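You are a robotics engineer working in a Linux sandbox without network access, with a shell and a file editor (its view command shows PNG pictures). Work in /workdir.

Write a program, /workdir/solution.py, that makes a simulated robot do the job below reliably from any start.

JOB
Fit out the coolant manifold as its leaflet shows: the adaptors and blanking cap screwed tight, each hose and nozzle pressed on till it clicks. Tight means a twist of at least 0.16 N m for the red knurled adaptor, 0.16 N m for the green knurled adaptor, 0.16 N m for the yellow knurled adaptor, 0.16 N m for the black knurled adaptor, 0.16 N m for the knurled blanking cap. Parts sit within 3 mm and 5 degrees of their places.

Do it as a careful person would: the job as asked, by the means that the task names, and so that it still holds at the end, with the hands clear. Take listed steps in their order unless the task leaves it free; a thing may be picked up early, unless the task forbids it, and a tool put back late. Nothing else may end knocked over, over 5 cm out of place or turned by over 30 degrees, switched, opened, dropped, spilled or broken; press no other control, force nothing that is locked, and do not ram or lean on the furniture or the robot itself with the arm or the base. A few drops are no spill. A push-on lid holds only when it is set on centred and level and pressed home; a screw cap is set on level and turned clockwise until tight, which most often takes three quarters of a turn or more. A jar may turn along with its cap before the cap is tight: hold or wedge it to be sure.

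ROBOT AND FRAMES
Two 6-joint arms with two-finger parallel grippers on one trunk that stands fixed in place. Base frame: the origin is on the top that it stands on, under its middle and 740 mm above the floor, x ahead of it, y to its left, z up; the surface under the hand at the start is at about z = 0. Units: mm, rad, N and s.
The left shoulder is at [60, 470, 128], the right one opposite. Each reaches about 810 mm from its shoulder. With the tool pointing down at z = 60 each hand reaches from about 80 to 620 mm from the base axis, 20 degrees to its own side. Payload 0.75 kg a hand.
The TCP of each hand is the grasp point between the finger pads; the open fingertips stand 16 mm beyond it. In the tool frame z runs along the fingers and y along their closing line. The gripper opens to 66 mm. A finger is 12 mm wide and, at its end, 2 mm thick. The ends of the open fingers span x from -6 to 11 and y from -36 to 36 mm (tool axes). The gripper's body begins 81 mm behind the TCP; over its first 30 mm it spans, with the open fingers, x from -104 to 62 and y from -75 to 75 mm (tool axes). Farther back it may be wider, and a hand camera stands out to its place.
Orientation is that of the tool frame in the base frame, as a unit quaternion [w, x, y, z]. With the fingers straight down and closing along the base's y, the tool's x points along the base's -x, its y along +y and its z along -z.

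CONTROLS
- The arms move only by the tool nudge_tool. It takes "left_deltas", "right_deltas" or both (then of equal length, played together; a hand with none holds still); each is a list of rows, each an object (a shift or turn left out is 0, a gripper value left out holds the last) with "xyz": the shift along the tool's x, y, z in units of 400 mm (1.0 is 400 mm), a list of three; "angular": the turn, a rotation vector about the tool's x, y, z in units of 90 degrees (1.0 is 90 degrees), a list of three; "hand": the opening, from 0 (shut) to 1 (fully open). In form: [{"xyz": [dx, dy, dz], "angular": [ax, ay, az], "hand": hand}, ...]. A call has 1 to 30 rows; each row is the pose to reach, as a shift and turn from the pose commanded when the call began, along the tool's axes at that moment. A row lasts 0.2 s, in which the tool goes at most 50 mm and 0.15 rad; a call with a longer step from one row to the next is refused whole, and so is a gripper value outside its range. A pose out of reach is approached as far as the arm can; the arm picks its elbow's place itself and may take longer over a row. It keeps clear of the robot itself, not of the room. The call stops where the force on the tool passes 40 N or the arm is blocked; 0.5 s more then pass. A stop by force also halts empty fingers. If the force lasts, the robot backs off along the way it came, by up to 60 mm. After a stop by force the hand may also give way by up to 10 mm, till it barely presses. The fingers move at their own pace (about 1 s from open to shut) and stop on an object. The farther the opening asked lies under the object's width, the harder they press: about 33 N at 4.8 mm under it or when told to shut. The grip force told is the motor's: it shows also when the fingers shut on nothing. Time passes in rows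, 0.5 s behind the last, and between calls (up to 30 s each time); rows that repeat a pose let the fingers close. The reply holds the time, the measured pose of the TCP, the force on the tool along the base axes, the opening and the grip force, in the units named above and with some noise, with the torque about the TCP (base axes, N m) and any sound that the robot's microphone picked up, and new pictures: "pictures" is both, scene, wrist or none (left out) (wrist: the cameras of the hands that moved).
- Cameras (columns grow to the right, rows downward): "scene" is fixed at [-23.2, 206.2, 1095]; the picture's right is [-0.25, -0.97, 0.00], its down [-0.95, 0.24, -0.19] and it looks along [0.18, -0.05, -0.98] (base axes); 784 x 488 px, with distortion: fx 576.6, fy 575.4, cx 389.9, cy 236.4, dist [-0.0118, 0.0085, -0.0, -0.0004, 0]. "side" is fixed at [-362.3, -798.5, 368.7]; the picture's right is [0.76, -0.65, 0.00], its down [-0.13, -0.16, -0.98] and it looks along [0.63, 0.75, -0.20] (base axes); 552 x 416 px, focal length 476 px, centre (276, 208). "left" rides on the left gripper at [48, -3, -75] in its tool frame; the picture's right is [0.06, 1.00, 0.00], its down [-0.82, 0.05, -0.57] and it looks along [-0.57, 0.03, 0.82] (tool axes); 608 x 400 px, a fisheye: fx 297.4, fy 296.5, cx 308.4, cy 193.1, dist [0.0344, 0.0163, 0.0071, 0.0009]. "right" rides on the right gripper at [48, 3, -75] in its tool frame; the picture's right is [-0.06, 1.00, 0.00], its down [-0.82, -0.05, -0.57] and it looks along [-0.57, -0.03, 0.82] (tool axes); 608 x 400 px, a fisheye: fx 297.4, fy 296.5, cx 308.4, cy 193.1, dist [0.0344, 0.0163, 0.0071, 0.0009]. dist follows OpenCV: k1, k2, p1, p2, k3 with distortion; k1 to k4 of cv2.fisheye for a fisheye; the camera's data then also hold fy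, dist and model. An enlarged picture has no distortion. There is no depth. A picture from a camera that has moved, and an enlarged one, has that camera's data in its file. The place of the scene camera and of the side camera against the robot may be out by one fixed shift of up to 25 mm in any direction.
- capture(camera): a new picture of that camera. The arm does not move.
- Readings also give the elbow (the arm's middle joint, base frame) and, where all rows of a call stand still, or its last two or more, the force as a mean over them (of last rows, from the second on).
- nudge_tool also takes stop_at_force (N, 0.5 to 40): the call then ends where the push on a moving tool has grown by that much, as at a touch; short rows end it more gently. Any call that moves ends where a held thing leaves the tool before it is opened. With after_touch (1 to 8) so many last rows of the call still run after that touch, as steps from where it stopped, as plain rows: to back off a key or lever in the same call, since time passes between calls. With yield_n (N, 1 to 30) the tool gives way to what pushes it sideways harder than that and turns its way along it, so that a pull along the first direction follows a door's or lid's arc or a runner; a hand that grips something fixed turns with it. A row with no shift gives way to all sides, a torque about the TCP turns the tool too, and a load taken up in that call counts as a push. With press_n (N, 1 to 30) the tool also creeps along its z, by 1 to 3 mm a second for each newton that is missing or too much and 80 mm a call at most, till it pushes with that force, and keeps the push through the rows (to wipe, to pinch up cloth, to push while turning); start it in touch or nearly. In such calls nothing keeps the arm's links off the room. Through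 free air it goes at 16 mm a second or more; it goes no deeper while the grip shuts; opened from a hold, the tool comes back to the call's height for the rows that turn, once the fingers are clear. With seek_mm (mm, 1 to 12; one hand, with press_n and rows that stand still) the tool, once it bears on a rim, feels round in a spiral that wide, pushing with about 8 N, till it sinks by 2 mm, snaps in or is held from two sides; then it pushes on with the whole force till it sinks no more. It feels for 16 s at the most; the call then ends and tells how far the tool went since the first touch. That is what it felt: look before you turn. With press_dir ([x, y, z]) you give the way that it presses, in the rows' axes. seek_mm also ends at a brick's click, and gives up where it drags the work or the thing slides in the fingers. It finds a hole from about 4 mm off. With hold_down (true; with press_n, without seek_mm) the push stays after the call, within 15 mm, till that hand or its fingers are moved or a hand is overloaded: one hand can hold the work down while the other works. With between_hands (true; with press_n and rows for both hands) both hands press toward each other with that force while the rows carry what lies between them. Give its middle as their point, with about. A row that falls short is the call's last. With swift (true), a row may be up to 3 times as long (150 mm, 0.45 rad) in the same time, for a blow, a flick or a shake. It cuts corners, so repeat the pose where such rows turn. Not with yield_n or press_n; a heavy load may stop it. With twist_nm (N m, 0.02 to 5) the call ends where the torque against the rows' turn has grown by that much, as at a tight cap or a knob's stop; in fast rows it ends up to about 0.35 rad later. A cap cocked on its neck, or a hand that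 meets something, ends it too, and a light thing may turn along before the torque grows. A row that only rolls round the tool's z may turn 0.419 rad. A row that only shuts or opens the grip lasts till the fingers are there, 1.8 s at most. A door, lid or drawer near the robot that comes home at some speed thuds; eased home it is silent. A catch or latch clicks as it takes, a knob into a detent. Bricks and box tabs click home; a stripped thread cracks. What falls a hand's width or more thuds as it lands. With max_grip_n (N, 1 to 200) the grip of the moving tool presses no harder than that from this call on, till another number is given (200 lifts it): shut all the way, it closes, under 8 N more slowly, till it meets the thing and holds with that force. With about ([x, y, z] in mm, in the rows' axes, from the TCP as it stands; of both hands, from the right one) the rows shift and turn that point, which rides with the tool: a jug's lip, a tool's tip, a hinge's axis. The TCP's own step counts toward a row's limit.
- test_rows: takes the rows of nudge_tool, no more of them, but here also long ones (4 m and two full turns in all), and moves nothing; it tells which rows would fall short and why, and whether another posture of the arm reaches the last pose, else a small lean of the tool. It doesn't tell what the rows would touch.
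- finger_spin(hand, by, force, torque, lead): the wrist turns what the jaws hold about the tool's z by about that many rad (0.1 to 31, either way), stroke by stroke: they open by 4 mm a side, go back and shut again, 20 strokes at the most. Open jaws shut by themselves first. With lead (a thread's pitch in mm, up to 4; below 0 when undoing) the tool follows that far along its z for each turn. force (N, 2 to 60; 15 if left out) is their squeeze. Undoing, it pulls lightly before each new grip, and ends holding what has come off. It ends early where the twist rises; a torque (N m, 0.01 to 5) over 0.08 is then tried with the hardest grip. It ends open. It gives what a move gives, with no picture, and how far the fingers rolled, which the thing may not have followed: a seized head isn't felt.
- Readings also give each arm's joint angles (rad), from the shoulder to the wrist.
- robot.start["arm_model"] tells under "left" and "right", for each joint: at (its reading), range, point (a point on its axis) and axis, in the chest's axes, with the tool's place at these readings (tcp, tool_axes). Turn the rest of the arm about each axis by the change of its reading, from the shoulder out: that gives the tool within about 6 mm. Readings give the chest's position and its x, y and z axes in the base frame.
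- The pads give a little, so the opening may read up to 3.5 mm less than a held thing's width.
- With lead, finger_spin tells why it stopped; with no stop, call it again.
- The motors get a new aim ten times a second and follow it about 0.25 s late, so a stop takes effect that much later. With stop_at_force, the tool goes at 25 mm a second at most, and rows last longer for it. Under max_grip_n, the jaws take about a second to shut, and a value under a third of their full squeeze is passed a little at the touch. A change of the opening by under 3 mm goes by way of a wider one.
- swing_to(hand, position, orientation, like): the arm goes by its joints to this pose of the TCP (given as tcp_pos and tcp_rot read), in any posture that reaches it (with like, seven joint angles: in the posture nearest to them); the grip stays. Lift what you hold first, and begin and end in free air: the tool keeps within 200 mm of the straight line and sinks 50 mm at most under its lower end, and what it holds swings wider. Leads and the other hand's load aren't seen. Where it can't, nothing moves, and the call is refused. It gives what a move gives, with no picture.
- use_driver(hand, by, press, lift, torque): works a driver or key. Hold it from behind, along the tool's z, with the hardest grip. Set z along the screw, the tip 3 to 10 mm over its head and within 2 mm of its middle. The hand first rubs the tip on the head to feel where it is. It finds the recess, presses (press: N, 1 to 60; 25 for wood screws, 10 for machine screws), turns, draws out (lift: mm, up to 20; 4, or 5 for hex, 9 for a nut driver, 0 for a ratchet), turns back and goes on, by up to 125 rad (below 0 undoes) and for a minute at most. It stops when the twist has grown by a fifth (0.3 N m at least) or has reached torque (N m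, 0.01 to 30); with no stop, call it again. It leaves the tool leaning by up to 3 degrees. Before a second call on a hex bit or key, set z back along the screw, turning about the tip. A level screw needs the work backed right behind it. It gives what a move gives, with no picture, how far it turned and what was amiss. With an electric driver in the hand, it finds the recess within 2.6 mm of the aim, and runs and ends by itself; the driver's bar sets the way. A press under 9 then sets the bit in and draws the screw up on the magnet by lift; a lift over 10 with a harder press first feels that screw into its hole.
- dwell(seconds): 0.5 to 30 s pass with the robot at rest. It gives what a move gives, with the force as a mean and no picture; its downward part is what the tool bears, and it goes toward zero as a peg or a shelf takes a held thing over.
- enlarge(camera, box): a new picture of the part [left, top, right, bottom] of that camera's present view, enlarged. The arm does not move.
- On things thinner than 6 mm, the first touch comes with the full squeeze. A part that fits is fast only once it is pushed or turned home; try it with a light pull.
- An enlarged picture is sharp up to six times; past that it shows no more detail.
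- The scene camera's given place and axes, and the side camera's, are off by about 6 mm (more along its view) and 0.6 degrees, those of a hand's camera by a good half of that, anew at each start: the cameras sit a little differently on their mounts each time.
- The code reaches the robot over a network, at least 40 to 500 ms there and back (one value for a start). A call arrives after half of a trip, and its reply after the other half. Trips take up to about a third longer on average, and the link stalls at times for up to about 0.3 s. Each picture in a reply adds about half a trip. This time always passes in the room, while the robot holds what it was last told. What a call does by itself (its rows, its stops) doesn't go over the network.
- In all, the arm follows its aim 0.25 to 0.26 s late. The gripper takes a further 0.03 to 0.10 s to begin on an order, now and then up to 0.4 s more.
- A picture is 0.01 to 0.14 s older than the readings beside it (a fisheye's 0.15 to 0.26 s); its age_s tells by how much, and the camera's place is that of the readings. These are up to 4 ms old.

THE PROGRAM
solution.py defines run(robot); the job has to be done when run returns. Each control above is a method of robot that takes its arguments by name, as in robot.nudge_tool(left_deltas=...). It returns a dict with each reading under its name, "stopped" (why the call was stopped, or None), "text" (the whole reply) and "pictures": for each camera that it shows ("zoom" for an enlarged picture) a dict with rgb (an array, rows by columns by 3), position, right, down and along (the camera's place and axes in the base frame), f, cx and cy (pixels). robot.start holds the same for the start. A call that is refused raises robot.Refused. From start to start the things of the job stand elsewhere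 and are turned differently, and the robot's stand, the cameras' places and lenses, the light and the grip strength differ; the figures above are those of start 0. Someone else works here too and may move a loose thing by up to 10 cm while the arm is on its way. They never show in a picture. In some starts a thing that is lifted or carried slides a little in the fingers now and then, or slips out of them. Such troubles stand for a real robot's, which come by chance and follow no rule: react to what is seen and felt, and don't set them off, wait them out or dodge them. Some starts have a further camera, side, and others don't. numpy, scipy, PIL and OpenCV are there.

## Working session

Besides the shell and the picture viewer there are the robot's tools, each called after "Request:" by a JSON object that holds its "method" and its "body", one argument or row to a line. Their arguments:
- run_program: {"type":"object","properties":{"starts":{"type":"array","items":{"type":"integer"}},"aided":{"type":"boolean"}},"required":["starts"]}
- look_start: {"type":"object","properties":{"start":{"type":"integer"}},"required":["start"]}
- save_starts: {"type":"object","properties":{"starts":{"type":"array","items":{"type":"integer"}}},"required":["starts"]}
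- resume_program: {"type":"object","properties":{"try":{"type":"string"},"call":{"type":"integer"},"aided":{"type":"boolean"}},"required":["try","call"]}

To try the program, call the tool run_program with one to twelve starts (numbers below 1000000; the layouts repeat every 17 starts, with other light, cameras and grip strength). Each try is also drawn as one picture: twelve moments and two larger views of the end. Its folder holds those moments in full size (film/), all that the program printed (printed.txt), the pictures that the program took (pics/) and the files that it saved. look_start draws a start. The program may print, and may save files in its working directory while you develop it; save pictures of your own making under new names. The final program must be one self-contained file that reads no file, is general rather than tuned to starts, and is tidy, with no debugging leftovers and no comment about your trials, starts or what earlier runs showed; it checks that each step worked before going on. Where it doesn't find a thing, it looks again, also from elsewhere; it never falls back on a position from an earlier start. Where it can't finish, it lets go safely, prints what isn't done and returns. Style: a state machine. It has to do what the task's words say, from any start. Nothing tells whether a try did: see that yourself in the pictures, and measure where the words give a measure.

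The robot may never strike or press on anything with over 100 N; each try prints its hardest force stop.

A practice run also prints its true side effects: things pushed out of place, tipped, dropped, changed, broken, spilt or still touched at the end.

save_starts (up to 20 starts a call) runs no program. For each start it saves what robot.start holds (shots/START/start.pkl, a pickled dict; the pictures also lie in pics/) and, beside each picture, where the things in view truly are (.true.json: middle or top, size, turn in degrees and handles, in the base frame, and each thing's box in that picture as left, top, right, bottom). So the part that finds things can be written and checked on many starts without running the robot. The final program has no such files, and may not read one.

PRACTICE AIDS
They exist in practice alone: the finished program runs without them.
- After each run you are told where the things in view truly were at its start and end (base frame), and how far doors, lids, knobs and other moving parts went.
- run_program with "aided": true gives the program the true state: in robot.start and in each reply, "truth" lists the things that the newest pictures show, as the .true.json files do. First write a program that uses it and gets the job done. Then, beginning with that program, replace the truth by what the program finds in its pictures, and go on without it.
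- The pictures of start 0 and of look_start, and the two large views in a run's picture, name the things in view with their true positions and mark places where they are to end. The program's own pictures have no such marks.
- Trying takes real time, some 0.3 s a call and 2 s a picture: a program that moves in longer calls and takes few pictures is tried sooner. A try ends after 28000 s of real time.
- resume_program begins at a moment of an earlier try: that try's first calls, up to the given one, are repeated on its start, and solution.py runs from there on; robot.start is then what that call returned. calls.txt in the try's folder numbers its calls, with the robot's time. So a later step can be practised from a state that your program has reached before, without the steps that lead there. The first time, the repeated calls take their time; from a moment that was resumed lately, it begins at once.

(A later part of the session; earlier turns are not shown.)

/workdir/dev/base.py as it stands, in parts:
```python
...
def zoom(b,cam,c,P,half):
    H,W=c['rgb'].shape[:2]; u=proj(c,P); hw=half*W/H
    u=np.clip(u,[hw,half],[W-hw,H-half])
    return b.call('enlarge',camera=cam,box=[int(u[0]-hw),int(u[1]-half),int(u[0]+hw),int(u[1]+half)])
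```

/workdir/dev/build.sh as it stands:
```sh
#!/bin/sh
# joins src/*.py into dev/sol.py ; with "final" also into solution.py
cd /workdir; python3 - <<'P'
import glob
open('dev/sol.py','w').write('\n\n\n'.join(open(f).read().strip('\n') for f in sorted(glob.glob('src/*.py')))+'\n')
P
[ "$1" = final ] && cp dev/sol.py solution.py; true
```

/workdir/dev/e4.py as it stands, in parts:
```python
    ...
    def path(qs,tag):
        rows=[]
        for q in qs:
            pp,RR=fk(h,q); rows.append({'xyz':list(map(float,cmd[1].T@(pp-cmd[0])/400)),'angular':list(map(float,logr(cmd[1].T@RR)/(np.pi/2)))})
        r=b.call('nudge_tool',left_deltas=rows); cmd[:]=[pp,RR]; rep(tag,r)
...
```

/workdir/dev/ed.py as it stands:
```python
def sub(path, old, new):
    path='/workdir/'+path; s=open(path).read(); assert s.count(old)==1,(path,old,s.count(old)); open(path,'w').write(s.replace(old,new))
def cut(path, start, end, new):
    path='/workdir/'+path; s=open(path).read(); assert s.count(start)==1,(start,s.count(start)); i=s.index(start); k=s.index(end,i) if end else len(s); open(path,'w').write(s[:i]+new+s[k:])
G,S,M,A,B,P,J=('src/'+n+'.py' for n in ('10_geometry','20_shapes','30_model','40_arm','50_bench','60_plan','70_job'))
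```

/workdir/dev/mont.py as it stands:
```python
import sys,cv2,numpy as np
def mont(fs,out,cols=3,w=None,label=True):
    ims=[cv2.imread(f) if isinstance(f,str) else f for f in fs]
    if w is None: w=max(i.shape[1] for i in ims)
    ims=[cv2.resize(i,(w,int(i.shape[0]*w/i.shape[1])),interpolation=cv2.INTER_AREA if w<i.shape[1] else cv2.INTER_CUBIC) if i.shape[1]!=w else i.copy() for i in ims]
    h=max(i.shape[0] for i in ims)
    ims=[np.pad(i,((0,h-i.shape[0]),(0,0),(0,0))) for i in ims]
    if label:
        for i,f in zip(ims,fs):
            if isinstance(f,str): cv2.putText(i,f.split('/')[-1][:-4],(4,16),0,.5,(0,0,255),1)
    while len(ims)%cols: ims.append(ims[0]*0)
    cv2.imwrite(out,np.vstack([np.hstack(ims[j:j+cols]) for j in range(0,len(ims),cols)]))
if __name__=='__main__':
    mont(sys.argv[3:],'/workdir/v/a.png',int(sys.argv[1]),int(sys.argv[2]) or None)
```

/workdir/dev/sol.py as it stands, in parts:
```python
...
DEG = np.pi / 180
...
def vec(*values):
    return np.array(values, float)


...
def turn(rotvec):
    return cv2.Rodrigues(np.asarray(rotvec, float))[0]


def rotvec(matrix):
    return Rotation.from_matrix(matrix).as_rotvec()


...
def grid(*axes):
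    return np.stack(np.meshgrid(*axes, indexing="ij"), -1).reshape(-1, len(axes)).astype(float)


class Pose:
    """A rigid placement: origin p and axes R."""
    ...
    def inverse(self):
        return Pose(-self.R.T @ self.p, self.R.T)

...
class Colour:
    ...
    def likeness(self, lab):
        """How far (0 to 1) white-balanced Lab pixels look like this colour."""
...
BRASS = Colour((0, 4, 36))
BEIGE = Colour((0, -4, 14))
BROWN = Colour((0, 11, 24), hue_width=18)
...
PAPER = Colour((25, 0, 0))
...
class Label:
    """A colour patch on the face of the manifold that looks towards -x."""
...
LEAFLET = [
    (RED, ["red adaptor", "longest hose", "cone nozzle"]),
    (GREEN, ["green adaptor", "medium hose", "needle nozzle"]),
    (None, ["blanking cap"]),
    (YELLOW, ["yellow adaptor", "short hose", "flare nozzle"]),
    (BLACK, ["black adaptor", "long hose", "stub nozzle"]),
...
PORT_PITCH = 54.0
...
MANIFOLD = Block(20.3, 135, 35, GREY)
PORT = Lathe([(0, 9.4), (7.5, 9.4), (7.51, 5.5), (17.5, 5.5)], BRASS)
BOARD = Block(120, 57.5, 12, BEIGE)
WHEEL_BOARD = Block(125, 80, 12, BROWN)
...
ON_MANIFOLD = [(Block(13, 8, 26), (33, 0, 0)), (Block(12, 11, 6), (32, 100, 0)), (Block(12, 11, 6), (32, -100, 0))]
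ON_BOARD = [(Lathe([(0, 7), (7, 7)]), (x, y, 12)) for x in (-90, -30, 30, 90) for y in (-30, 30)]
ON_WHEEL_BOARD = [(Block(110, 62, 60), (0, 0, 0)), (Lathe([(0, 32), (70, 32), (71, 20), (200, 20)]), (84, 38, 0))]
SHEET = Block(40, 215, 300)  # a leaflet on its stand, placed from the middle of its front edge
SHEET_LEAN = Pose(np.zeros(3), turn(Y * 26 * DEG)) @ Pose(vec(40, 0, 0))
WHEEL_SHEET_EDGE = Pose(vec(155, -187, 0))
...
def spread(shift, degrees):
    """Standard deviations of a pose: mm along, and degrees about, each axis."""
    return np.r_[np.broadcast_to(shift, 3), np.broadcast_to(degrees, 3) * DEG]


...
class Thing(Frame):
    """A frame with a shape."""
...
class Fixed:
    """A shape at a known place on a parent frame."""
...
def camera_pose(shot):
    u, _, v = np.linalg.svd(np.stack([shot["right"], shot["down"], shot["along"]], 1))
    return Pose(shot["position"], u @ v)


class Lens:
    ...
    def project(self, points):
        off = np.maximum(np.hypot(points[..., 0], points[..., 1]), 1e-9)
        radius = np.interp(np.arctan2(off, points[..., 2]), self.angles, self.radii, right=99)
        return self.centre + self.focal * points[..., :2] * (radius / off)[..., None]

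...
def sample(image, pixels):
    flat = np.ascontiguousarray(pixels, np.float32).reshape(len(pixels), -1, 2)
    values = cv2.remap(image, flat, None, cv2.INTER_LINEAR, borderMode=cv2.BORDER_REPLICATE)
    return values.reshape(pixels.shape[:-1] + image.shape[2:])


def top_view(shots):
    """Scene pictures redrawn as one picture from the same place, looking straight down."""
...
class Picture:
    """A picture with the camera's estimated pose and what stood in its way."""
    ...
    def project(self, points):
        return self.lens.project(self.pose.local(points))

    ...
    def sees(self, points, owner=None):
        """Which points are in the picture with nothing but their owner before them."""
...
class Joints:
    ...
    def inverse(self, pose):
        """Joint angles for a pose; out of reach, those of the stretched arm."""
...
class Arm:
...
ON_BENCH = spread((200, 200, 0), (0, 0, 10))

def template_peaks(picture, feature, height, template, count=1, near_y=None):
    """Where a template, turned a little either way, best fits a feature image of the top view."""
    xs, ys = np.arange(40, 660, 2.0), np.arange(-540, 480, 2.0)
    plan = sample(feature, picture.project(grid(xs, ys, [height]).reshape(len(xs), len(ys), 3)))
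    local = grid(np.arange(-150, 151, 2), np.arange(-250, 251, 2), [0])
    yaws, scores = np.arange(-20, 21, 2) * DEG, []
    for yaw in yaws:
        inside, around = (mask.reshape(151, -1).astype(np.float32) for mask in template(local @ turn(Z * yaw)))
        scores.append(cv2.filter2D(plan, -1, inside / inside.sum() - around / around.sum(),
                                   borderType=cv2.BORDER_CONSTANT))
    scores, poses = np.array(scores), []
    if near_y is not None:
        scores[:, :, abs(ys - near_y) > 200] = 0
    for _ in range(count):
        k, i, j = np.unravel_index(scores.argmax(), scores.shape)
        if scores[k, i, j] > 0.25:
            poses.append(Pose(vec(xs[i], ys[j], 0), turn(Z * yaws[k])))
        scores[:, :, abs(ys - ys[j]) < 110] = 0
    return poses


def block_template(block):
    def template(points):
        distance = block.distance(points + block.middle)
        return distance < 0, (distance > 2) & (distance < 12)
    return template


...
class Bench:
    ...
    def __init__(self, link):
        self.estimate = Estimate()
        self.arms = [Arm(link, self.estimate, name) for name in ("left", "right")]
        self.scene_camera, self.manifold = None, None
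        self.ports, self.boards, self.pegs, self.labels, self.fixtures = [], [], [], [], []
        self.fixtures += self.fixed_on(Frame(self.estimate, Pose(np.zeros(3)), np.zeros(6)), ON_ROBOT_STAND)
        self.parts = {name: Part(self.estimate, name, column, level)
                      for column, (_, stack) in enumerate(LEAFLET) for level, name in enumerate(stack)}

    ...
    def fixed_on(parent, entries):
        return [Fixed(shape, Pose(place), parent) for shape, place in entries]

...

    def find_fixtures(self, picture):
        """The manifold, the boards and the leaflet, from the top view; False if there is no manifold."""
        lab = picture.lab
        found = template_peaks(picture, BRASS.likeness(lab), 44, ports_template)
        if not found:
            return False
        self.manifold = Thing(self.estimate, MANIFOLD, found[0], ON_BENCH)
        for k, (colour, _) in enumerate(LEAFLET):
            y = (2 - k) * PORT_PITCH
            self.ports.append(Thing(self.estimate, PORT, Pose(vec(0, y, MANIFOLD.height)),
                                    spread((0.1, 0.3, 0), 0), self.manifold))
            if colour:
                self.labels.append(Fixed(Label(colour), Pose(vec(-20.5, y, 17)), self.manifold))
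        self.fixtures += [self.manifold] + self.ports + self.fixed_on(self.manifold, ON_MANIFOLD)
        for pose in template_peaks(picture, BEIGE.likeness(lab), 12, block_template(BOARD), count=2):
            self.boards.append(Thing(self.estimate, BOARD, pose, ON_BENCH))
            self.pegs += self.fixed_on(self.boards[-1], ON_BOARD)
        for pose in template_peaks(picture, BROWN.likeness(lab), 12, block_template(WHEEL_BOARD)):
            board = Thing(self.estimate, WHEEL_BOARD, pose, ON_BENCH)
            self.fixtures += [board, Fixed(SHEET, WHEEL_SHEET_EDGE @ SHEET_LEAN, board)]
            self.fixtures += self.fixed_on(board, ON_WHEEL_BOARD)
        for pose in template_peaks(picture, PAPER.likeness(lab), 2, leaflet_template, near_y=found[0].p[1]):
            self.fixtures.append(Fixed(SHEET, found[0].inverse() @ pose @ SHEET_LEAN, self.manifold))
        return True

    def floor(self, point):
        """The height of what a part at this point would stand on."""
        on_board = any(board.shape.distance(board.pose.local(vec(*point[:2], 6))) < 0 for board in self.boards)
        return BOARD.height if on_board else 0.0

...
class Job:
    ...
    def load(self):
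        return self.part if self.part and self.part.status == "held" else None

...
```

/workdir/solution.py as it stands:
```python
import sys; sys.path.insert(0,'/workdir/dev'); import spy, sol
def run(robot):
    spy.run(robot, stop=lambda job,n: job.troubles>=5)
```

```bash
cd /workdir; ls shots; ls runs/031_start42/pics | head -30; ls benches; cat dev/mkb.py; cat dev/relook.py; cat dev/offall.sh; cat dev/off.py; ls -d runs/* | wc -l; du -sh runs; df -h . | tail -1
```

```text
0
1
10
11
12
13
14
15
16
2
3
4
5
6
7
8
9
000_left.json
000_left.png
000_right.json
000_right.png
000_scene.json
000_scene.png
000_side.json
000_side.png
004_scene.json
004_scene.png
005_zoom.json
005_zoom.png
006_zoom.json
006_zoom.png
007_zoom.json
007_zoom.png
008_zoom.json
008_zoom.png
009_zoom.json
009_zoom.png
010_zoom.json
010_zoom.png
014_left.json
014_left.png
017_left.json
017_left.png
019_left.json
019_left.png
022_left.json
022_left.png
b0.gz
b1.gz
b10.gz
b11.gz
b12.gz
b13.gz
b14.gz
b15.gz
b16.gz
b2.gz
b3.gz
b4.gz
b5.gz
b6.gz
b7.gz
b8.gz
b9.gz
p0.gz
p1.gz
p10.gz
p11.gz
p12.gz
p13.gz
p14.gz
p15.gz
p16.gz
p2.gz
p3.gz
p4.gz
p5.gz
p6.gz
p7.gz
p8.gz
p9.gz
# surveys the recorded starts offline and stores the benches with their pictures
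import sys; sys.path.insert(0,'/workdir/dev')
import off,spy; from sol import *
for s in map(int,sys.argv[1:]):
    b,pics,truth=off.survey(s)
    for a in b.arms: a.link=None
    spy.dump((b,truth),f'/workdir/benches/b{s%17}.gz')
    for p in pics: p.lab=p.lab.astype(np.float16)
    spy.dump((b,truth,pics),f'/workdir/benches/p{s%17}.gz')
# loads a look dump: job, truth, picture (before absorb)
import sys; sys.path.insert(0,'/workdir/dev')
import spy; from sol import *
def relook(path):
    job,truth,lab,v=spy.load(path); pic=Picture.__new__(Picture); vars(pic).update(v); pic.lab=lab.astype(np.float32); return job,truth,pic
def crop(pic,part,size=130,out=420,pose=None,gamma=.6):
    pic.pose=pic.camera.pose; pose=pose or part.pose
    im=((cv2.cvtColor(pic.lab,cv2.COLOR_LAB2BGR).clip(0,1))**gamma*255).astype(np.uint8); s=Sighting(pic,part.shape,pose,part)
    c=(s.pixels.min(0)+s.pixels.max(0))/2; k=out/size; M=np.array([[k,0,out/2-k*c[0]],[0,k,out/2-k*c[1]]]); im=cv2.warpAffine(im,M,(out,out),flags=cv2.INTER_CUBIC)
    for u,w in zip(s.pixels,s.find_edges(1.2)[1]): cv2.circle(im,tuple(np.round((M@np.r_[u,1])*16).astype(int)),20,(255,0,255) if w<.5 else (255,255,0),-1,cv2.LINE_AA,4)
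    return im
cd /workdir; dev/build.sh; export OMP_NUM_THREADS=1 OPENBLAS_NUM_THREADS=1; (python3 dev/off.py 17 18 19 20 21 22 23 24 25 > /tmp/a.txt 2>&1 &  python3 dev/off.py 26 27 28 29 30 31 32 33 > /tmp/b.txt 2>&1; wait); cat /tmp/a.txt /tmp/b.txt
import sys,glob,pickle,time; sys.path.insert(0,'/workdir/dev')
from sol import *
from mont import mont
np.set_printoptions(precision=1,suppress=True,linewidth=170)
def tname(n): return n.replace('knurled ','')
def draw(pic,things,zoom=1,path=None):
    im=(cv2.cvtColor(pic.lab,cv2.COLOR_LAB2BGR)*255).clip(0,255).astype(np.uint8); im=cv2.resize(im,None,fx=zoom,fy=zoom,interpolation=cv2.INTER_CUBIC)
    pic.put_in_view(things)
    for t in [t for t in things if t.shape.colour]:
        if t.parent is not None and pic.arm and t.parent is pic.arm.tool: pose=pic.pose@pic.camera.local.inverse()@t.local
        else: pose=t.pose
        s=Sighting(pic,t.shape,pose,t)
        if s:
            for u,w in zip(s.pixels,s.find_edges(1.2)[1]): cv2.circle(im,tuple(np.round(((u+.5)*zoom-.5)*16).astype(int)),12,(255,0,255) if w<.5 else (255,255,0),-1,cv2.LINE_AA,4)
    if path: cv2.imwrite(path,im)
    return im
class Fake: pass
def load(s):
    st,rec=pickle.load(open(glob.glob(f'/workdir/runs/00[89]_start{s}')[0]+'/rec.pkl','rb'))
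    r=Fake(); r.start=st; truth={}
    for t in st['truth']+[t for _,_,rep in rec for t in rep.get('truth',[])]: truth[tname(t['name'])]=t
    return r,rec,truth
def similarity(b,truth):
    K=b.parts_that_are('loose'); P=np.array([p.middle for p in K]); T=np.array([truth[p.name]['centre'] for p in K]); w=np.linalg.norm(P-T-np.median(P-T,0),axis=1)<8
    A_=np.c_[T[:,0]+1j*T[:,1],np.ones(len(T))]; c=np.linalg.lstsq(A_[w],(P[:,0]+1j*P[:,1])[w],rcond=None)[0]
    def f(t): u=c[0]*(t[0]+1j*t[1])+c[1]; return vec(u.real,u.imag,t[2])
    return f,c
def report(b,truth,tag=''):
    out=[]; f,c=similarity(b,truth); E=[]
    for n,p in b.parts.items():
        if p.status=='lost': out.append(f'{n}:LOST'); continue
        t=truth[n]; e=p.middle-f(t['centre']); ti=angle(p.pose.axis,Z)/DEG; E.append(e)
        bad=np.linalg.norm(e)>2 or abs(ti-t['tilt'])>5
        if bad or p.match.support<.6: out.append(f'{n}:{"BAD" if bad else ""}{e}t{ti:.0f}/{t["tilt"]} s{p.match.support:.2f} v{p.match.views:.1f}')
    print(tag,'scale %.3f yaw %.1f'%(abs(c[0]),np.angle(c[0])/DEG),'mad',np.median(np.abs(E),0),'; '.join(out),flush=True)
def survey(s,log=False):
    r,rec,truth=load(s); b=Bench(r); t0=time.time()
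    for a in b.arms: a.joints.reading=a.joints.inverse(tool_down(vec(270,450*a.side,300),0))
    top=b.scene_picture([c for k,c,_ in rec if k in('scene','tile')])
    b.find_fixtures(top); b.absorb(top)
    b.find_parts([top],(RED,GREEN,ORANGE)); b.absorb(top)
    if log: report(b,truth,'scene %.0f'%(time.time()-t0))
    pics=[top]
    for k,c,rep in rec:
        if k in('left','right'):
            a=b.arms[k=='right']; a.read(rep); p=a.picture(c); b.absorb(p); pics.append(p)
    def again():
        b.estimate.cov*=4
        for p in pics: b.absorb(p)
    again()
    if log: report(b,truth,'calib %.0f'%(time.time()-t0))
    for p in b.parts.values(): p.status='lost'
    b.find_parts(pics)
    if log: report(b,truth,'found %.0f'%(time.time()-t0))
    again()
    report(b,truth,f'{s} fx{len(b.solids())} %.0fs'%(time.time()-t0))
    return b,pics,truth
if __name__=='__main__':
    for s in map(int,sys.argv[1:]):
        b,pics,truth=survey(s,len(sys.argv)==2)
        if len(sys.argv)==2:
            draw(pics[0],b.things(),1,'/workdir/v/top.png')
            mont([draw(p,b.things()+[p.arm.fingers],1.3) for p in pics[1:][1::2]],'/workdir/v/a.png',2)
            for a in b.arms: print(a.joints.offsets/DEG,b.estimate.x[a.camera.block]/spread(1,1))
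68
5.6G	runs
/dev/vda        252G  8.6G   73G  11% /
```

```bash
cd /workdir; cat runs/031_start42/pics/004_scene.json | head -c 700; echo; cat > dev/tops.py <<'P'
# top views from the scene pictures of earlier runs
import sys,glob,json,os; sys.path.insert(0,'/workdir/dev')
from sol import *
def shot(p):
    d=json.load(open(p[:-3]+'json')); d={k:(np.array(v) if isinstance(v,list) else v) for k,v in d.items()}; d['rgb']=cv2.imread(p)[...,::-1].copy(); return d
def first_shots(run):
    fs=sorted(glob.glob(run+'/pics/*.png')); out=[]
    for f in fs:
        n=os.path.basename(f)
        if n.startswith('000'): continue
        if n.endswith('scene.png') and not out: out=[f]
        elif out and n.endswith('zoom.png'): out.append(f)
        elif out: break
    return [shot(f) for f in out] if len(out)>3 else None
def runs():
    d={}
    for r in sorted(glob.glob('/workdir/runs/*_start*')):
        if glob.glob(r+'/pics/*zoom.png') and int(os.path.basename(r)[:3])>=8: d[int(r.split('start')[-1])]=r
    return dict(sorted(d.items()))
class Cam:
    def __init__(s,p): s.pose=p
def top(run):
    v=top_view(first_shots(run)); return Picture(v,Cam(camera_pose(v)))
P
python3 - <<'P'
import sys; sys.path.insert(0,'dev')
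from tops import *
from mont import mont
print(runs())
ims=[]
for s in (42,45,44):
    p=top(runs()[s]); im=(cv2.cvtColor(p.lab,cv2.COLOR_LAB2BGR)*255).astype(np.uint8)
    l=(BROWN.likeness(p.lab)*255).astype(np.uint8)
    ims+= [im[100:800,900:],cv2.cvtColor(l,cv2.COLOR_GRAY2BGR)[100:800,900:]]
cv2.imwrite('v/a.png',cv2.resize(np.vstack([np.hstack(ims[::2]),np.hstack(ims[1::2])]),None,fx=.7,fy=.7))
P
```

```text
{"position": [217.6, 208.2, 1062.0], "right": [-1.0, -0.0012, 0.0], "down": [-0.0012, 0.9917, -0.1287], "along": [0.0002, -0.1287, -0.9917], "f": 568.5, "cx": 389.9, "cy": 236.4, "fy": 567.4, "dist": [-0.0118, 0.0085, -0.0, -0.0004, 0], "model": "radial", "age_s": 0.075}
{0: '/workdir/runs/030_start0', 2: '/workdir/runs/030_start2', 3: '/workdir/runs/030_start3', 4: '/workdir/runs/030_start4', 7: '/workdir/runs/030_start7', 11: '/workdir/runs/030_start11', 17: '/workdir/runs/008_start17', 18: '/workdir/runs/008_start18', 19: '/workdir/runs/008_start19', 20: '/workdir/runs/008_start20', 21: '/workdir/runs/008_start21', 22: '/workdir/runs/008_start22', 23: '/workdir/runs/008_start23', 24: '/workdir/runs/008_start24', 25: '/workdir/runs/008_start25', 26: '/workdir/runs/008_start26', 27: '/workdir/runs/008_start27', 28: '/workdir/runs/008_start28', 29: '/workdir/runs/009_start29', 30: '/workdir/runs/009_start30', 31: '/workdir/runs/009_start31', 32: '/workdir/runs/009_start32', 33: '/workdir/runs/009_start33', 35: '/workdir/runs/031_start35', 39: '/workdir/runs/031_start39', 42: '/workdir/runs/031_start42', 43: '/workdir/runs/031_start43', 44: '/workdir/runs/031_start44', 45: '/workdir/runs/031_start45'}
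```

View /workdir/v/a.png

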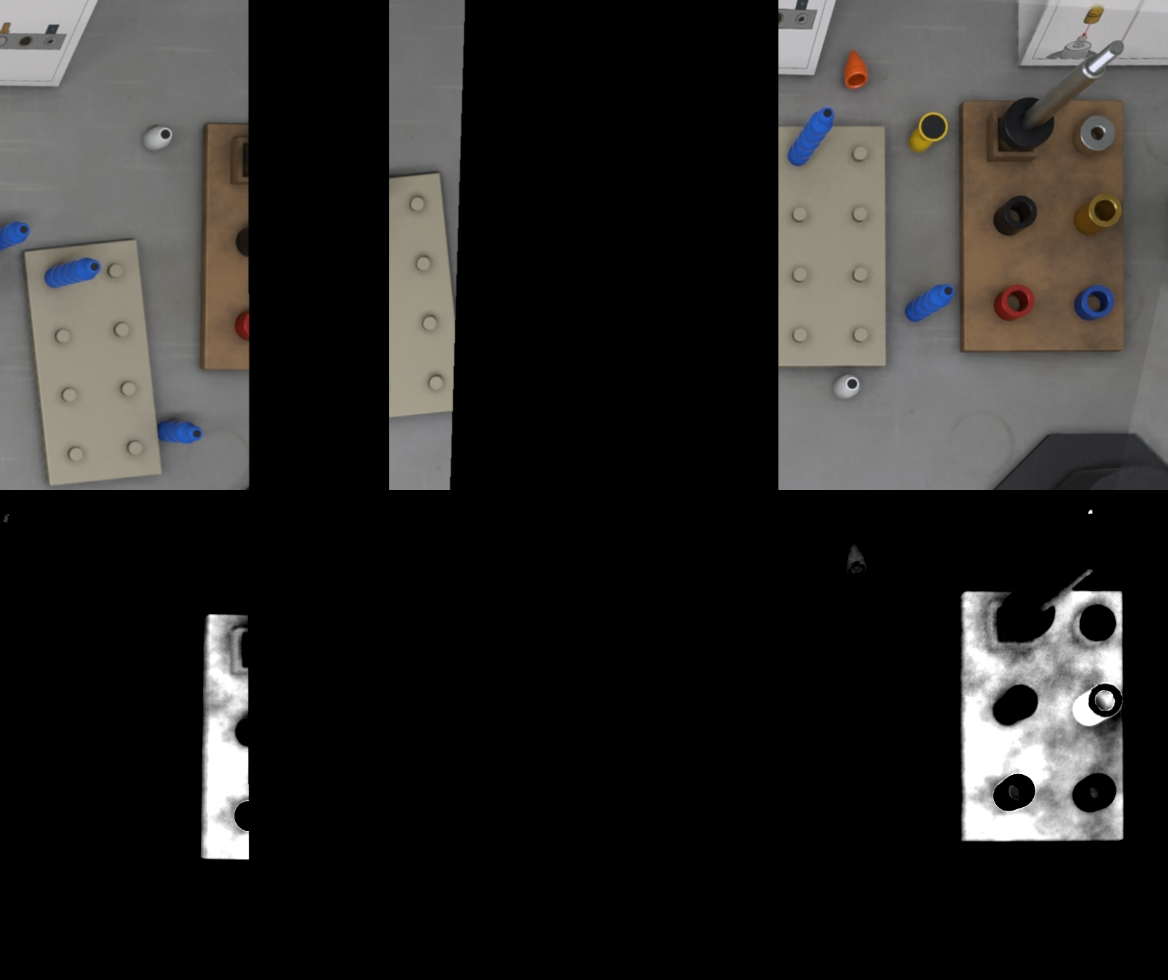

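```bash
cd /workdir; python3 - <<'P'
import sys; sys.path.insert(0,'dev')
from tops import *
ims=[]
for s,r in runs().items():
    p=top(r); im=(cv2.cvtColor(p.lab,cv2.COLOR_LAB2BGR)*255).astype(np.uint8)
    im=cv2.resize(im,(312,210),interpolation=cv2.INTER_AREA); cv2.putText(im,str(s),(5,20),0,.7,(0,255,255),2); ims.append(im)
while len(ims)%5: ims.append(0*ims[0])
cv2.imwrite('v/a.png',np.vstack([np.hstack(ims[i:i+5]) for i in range(0,len(ims),5)]))
P
```

```text
(no output)
```

View /workdir/v/a.png

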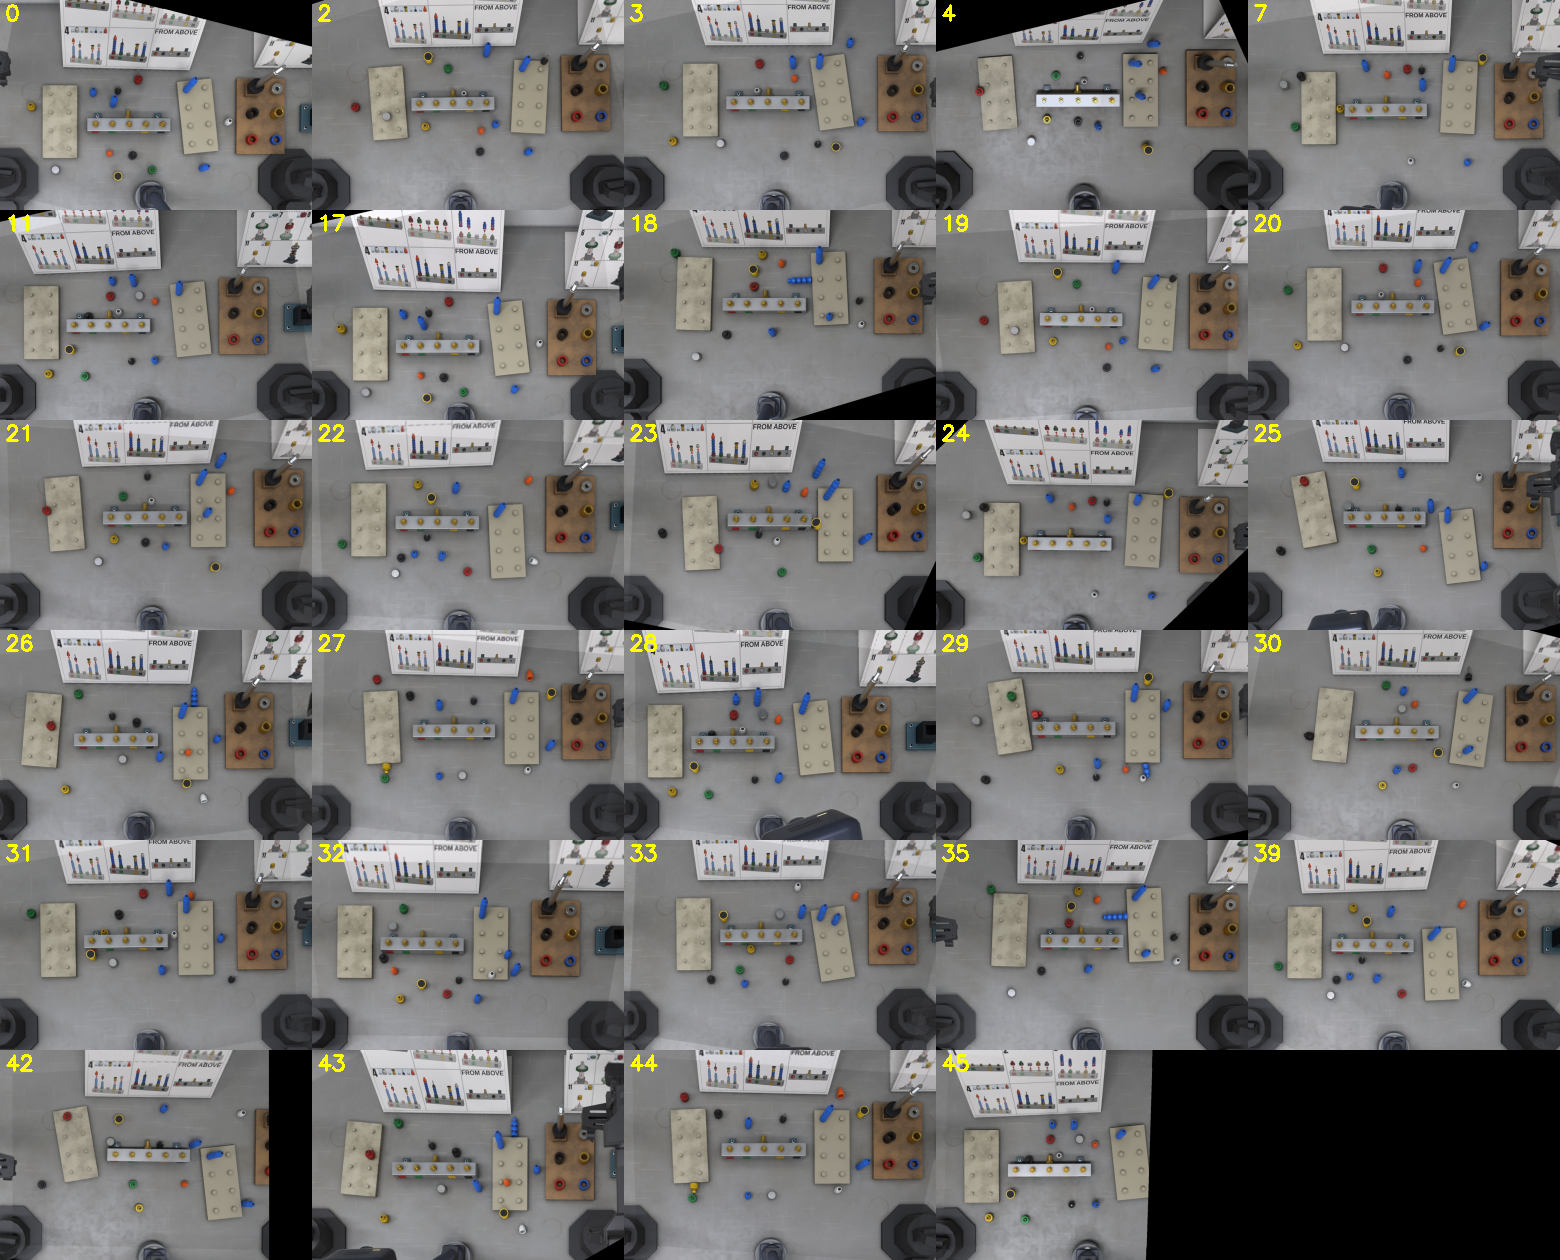

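```bash
cd /workdir; cat > /tmp/e.py <<'P'
import sys; sys.path.insert(0,'/workdir/dev')
from ed import *
cut(B,'def template_peaks(','def block_template(','''def template_peaks(pictures, colour, height, template, count=1, near_y=None):
    """Where a template, turned a little either way, best fits this colour in the plan view of any picture."""
    xs, ys = np.arange(40, 660, 2.0), np.arange(-540, 480, 2.0)
    points = grid(xs, ys, [height]).reshape(len(xs), len(ys), 3)
    local = grid(np.arange(-150, 151, 2), np.arange(-250, 251, 2), [0])
    yaws, poses = np.arange(-20, 21, 2) * DEG, []
    scores = np.zeros((len(yaws), len(xs), len(ys)), np.float32)
    for picture in pictures:
        seen = np.array([picture.sees(row) for row in points])
        plan = np.float32(seen * (colour.likeness(sample(picture.lab, picture.project(points))) - 0.25))
        for yaw, best in zip(yaws, scores):
            inside, around = (cv2.filter2D(plan, -1, np.float32(mask / mask.sum()).reshape(151, -1),
                                           borderType=cv2.BORDER_CONSTANT) for mask in template(local @ turn(Z * yaw)))
            np.maximum(best, (inside - around) * (inside > 0.05), out=best)
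    if near_y is not None:
        scores[:, :, abs(ys - near_y) > 200] = 0
    for _ in range(count):
        k, i, j = np.unravel_index(scores.argmax(), scores.shape)
        if scores[k, i, j] > 0.3:
            poses.append(Pose(vec(xs[i], ys[j], 0), turn(Z * yaws[k])))
            poses[-1].score = scores[k, i, j]
        scores[:, :, abs(ys - ys[j]) < 110] = 0
    return poses


''')
cut(B,'    def find_fixtures(','    def floor(','''    def find_fixtures(self, pictures):
        """Enter the manifold, the boards and the leaflets, as far as they are missing and the pictures show them."""
        if not self.manifold:
            for pose in template_peaks(pictures, BRASS, 44, ports_template):
                self.add_manifold(pose)
        if len(self.boards) < 2:
            for pose in template_peaks(pictures, BEIGE, 12, block_template(BOARD), count=2):
                if all(abs(pose.p[1] - board.pose.p[1]) > 110 for board in self.boards):
                    self.boards.append(Thing(self.estimate, BOARD, pose, ON_BENCH))
                    self.pegs += self.fixed_on(self.boards[-1], ON_BOARD)
        if not self.wheel_board:
            for pose in template_peaks(pictures, BROWN, 12, block_template(WHEEL_BOARD)):
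                self.wheel_board = board = Thing(self.estimate, WHEEL_BOARD, pose, ON_BENCH)
                self.fixtures += [board, Fixed(SHEET, WHEEL_SHEET_EDGE @ SHEET_LEAN, board)]
                self.fixtures += self.fixed_on(board, ON_WHEEL_BOARD)
        if self.manifold and not self.leaflet:
            for pose in template_peaks(pictures, PAPER, 2, leaflet_template, near_y=self.manifold.pose.p[1]):
                self.leaflet = Fixed(SHEET, self.manifold.pose.inverse() @ pose @ SHEET_LEAN, self.manifold)
                self.fixtures.append(self.leaflet)

    def add_manifold(self, pose):
        self.manifold = Thing(self.estimate, MANIFOLD, pose, ON_BENCH)
        for k, (colour, _) in enumerate(LEAFLET):
            y = (2 - k) * PORT_PITCH
            self.ports.append(Thing(self.estimate, PORT, Pose(vec(0, y, MANIFOLD.height)),
                                    spread((0.1, 0.3, 0), 0), self.manifold))
            if colour:
                self.labels.append(Fixed(Label(colour), Pose(vec(-20.5, y, 17)), self.manifold))
        self.fixtures += [self.manifold] + self.ports + self.fixed_on(self.manifold, ON_MANIFOLD)

''')
sub(B,"self.scene_camera, self.manifold = None, None","self.scene_camera = self.manifold = self.wheel_board = self.leaflet = None")
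P
python3 /tmp/e.py; dev/build.sh; cat > /tmp/t.py <<'P'
import sys,time; sys.path.insert(0,'/workdir/dev')
from tops import *
import spy
def show(pics):
    t=time.time(); m=template_peaks(pics,BRASS,44,ports_template)
    r=[m,template_peaks(pics,BEIGE,12,block_template(BOARD),3),template_peaks(pics,BROWN,12,block_template(WHEEL_BOARD),2),template_peaks(pics,PAPER,2,leaflet_template,near_y=m[0].p[1] if m else 0)]
    return ' | '.join(' '.join('%d,%d,%d:%.2f'%(*p.p[:2],rotvec(p.R)[2]/DEG,p.score) for p in x) for x in r)+' %.0fs'%(time.time()-t)
if sys.argv[1]=='top':
    for s,r in runs().items(): print(s,show([top(r)]),flush=True)
else:
    for n in range(0,17,2):
        b,truth,pics=spy.load(f'/workdir/benches/p{n}.gz')
        for p in pics: p.lab=p.lab.astype(np.float32); p.spheres=[];p.blocks=[]
        print(n,'top',show(pics[:1])); print(n,'hand',show(pics[1:]),flush=True)
P
export OMP_NUM_THREADS=1 OPENBLAS_NUM_THREADS=1; python3 /tmp/t.py top > /tmp/a.txt 2>&1 & python3 /tmp/t.py hand > /tmp/b.txt 2>&1; wait; cat /tmp/a.txt /tmp/b.txt
```

```text
0 256,66,0:1.00 | 288,-164,6:0.91 272,290,0:0.89 | 290,-372,0:0.68 | 450,66,0:0.85 1s
2 326,20,0:0.99 | 334,234,4:0.90 354,-232,-2:0.88 | 366,-416,0:0.60 | 524,24,0:0.78 1s
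3 330,6,0:1.00 | 344,232,0:0.81 370,-202,7:0.74 | 366,-432,0:0.54 | 528,10,0:0.86 1s
4 354,20,0:0.56 | 382,-188,0:0.57 372,282,4:0.44 | 388,-418,0:0.49 | 532,14,2:0.63 1s
7 302,28,0:1.00 | 316,252,0:0.76 352,-212,-2:0.70 | 340,-410,0:0.56 | 502,32,0:0.85 1s
11 286,122,0:1.00 | 302,348,0:0.71 314,-144,6:0.65 | 324,-318,0:0.59 | 474,170,2:0.78 1s
17 214,66,0:1.00 | 230,292,0:0.95 250,-164,6:0.91 | 250,-372,0:0.67 | 410,74,0:0.87 1s
18 356,16,0:1.00 | 396,252,-2:0.84 414,-196,2:0.68 | 390,-420,0:0.56 | 556,22,0:0.72 1s
19 308,8,0:1.00 | 332,-246,-4:0.83 320,220,2:0.80 | 340,-430,0:0.57 | 506,6,0:0.80 1s
20 348,10,0:1.00 | 362,234,0:0.68 388,-198,7:0.66 | 384,-426,0:0.58 | 548,10,0:0.85 1s
21 344,8,0:1.00 | 364,272,4:0.71 374,-200,0:0.67 | 382,-434,0:0.59 | 530,4,2:0.82 1s
22 328,74,0:1.00 | 344,300,0:0.86 274,-156,2:0.81 | 362,-366,0:0.63 | 522,98,2:0.87 1s
23 330,10,0:1.00 | 298,234,2:0.82 324,-210,0:0.76 | 366,-428,0:0.60 | 504,142,0:0.83 1s
24 264,40,0:1.00 | 282,266,0:0.65 310,-202,-4:0.62 | 296,-398,0:0.49 | 464,42,0:0.79 1s
25 340,30,0:1.00 | 376,266,9:0.74 256,-214,6:0.61 | 374,-406,0:0.50 | 540,32,0:0.84 1s
26 304,100,0:1.00 | 344,346,-4:0.81 298,-142,0:0.78 | 340,-336,0:0.62 | 502,68,0:0.89 1s
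27 334,16,0:1.00 | 348,-206,0:0.82 352,254,2:0.80 | 370,-420,0:0.56 | 528,14,0:0.85 1s
28 290,126,0:1.00 | 304,350,0:0.90 316,-140,6:0.88 | 326,-312,0:0.68 | 476,170,2:0.82 1s
29 340,26,0:1.00 | 386,240,7:0.77 354,-198,0:0.74 | 374,-410,0:0.59 | 540,28,0:0.86 1s
30 332,-4,0:1.00 | 360,206,-6:0.76 348,-250,-7:0.69 | 366,-444,0:0.61 | 530,-6,0:0.83 1s
31 330,66,0:0.99 | 342,292,0:0.86 348,-162,0:0.82 | 372,-378,0:0.57 | 536,56,2:0.78 1s
32 318,120,0:1.00 | 336,344,0:0.93 330,-104,0:0.81 | 348,-318,0:0.60 | 504,146,0:0.90 2s
33 348,34,0:1.00 | 362,256,0:0.86 330,-204,7:0.73 | 386,-400,0:0.59 | 548,36,0:0.86 2s
35 334,10,0:1.00 | 376,244,-2:0.80 394,-202,2:0.79 | 368,-430,0:0.60 | 534,6,0:0.72 2s
39 318,78,0:0.98 | 336,300,0:0.92 264,-148,2:0.86 | 352,-354,0:0.62 | 508,102,2:0.87 1s
42 326,2,0:0.99 | 238,-242,6:0.67 366,238,9:0.65 |  | 522,-6,0:0.79 1s
43 270,74,0:1.00 | 312,318,-6:0.85 262,-172,0:0.78 | 302,-368,0:0.61 | 470,42,0:0.89 1s
44 338,28,0:1.00 | 354,-198,0:0.73 356,270,2:0.71 | 374,-416,0:0.60 | 536,22,0:0.83 1s
45 278,110,0:1.00 | 292,334,0:0.86 304,-156,6:0.75 |  | 464,154,2:0.72 1s
0 top 238,68,0:1.00 | 254,294,0:0.95 272,-164,6:0.92 | 272,-374,0:0.67 | 434,74,0:0.86 1s
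0 hand 238,68,0:1.00 | 274,-158,6:0.77 256,288,0:0.66 | 274,-374,0:0.48 | 436,44,0:0.59 23s
2 top 342,24,0:1.00 | 370,-232,-2:0.84 350,240,4:0.82 | 380,-418,0:0.58 | 540,26,0:0.77 1s
2 hand 342,20,0:0.95 | 368,-234,-4:0.75 350,236,4:0.73 | 376,-406,0:0.38 | 546,34,0:0.67 23s
4 top 336,22,0:1.00 | 354,284,4:0.71 366,-188,0:0.67 | 374,-420,0:0.59 | 520,16,2:0.81 1s
4 hand 336,18,0:0.94 | 354,284,4:0.74 364,-192,0:0.58 | 374,-408,0:0.44 | 520,26,0:0.64 23s
6 top 338,20,0:1.00 | 304,242,4:0.82 334,-200,0:0.76 | 376,-420,0:0.60 | 508,152,2:0.81 1s
6 hand 340,18,0:0.96 | 334,-202,0:0.74 308,240,2:0.63 | 354,-410,0:0.35 | 514,142,0:0.72 23s
8 top 338,18,0:1.00 | 374,258,9:0.74 254,-230,7:0.62 | 376,-422,0:0.51 | 540,24,0:0.86 1s
8 hand 340,18,0:0.94 | 372,260,9:0.68 258,-222,6:0.64 | 376,-422,0:0.39 | 544,30,0:0.70 23s
10 top 334,22,0:1.00 | 350,-204,0:0.83 352,262,2:0.80 | 372,-420,0:0.57 | 530,18,0:0.86 1s
10 hand 334,18,0:0.94 | 348,-206,0:0.75 358,256,2:0.64 | 370,-410,0:0.36 | 534,8,0:0.72 22s
12 top 338,18,0:1.00 | 384,232,7:0.77 354,-208,0:0.75 | 374,-422,0:0.59 | 538,20,0:0.89 1s
12 hand 338,16,0:0.94 | 352,-208,0:0.74 386,230,7:0.61 | 372,-410,0:0.40 | 542,28,0:0.69 21s
14 top 340,72,0:1.00 | 354,298,0:0.86 356,-154,0:0.82 | 378,-368,0:0.57 | 544,64,0:0.81 1s
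14 hand 342,74,0:0.97 | 354,300,0:0.74 354,-150,0:0.65 | 380,-360,0:0.41 | 550,130,0:0.73 21s
16 top 338,20,0:1.00 | 352,246,0:0.87 318,-220,7:0.74 | 374,-422,0:0.59 | 538,20,0:0.88 1s
16 hand 338,18,0:0.95 | 354,240,2:0.70 318,-222,7:0.67 | 374,-420,0:0.42 | 540,30,0:0.75 21s
```

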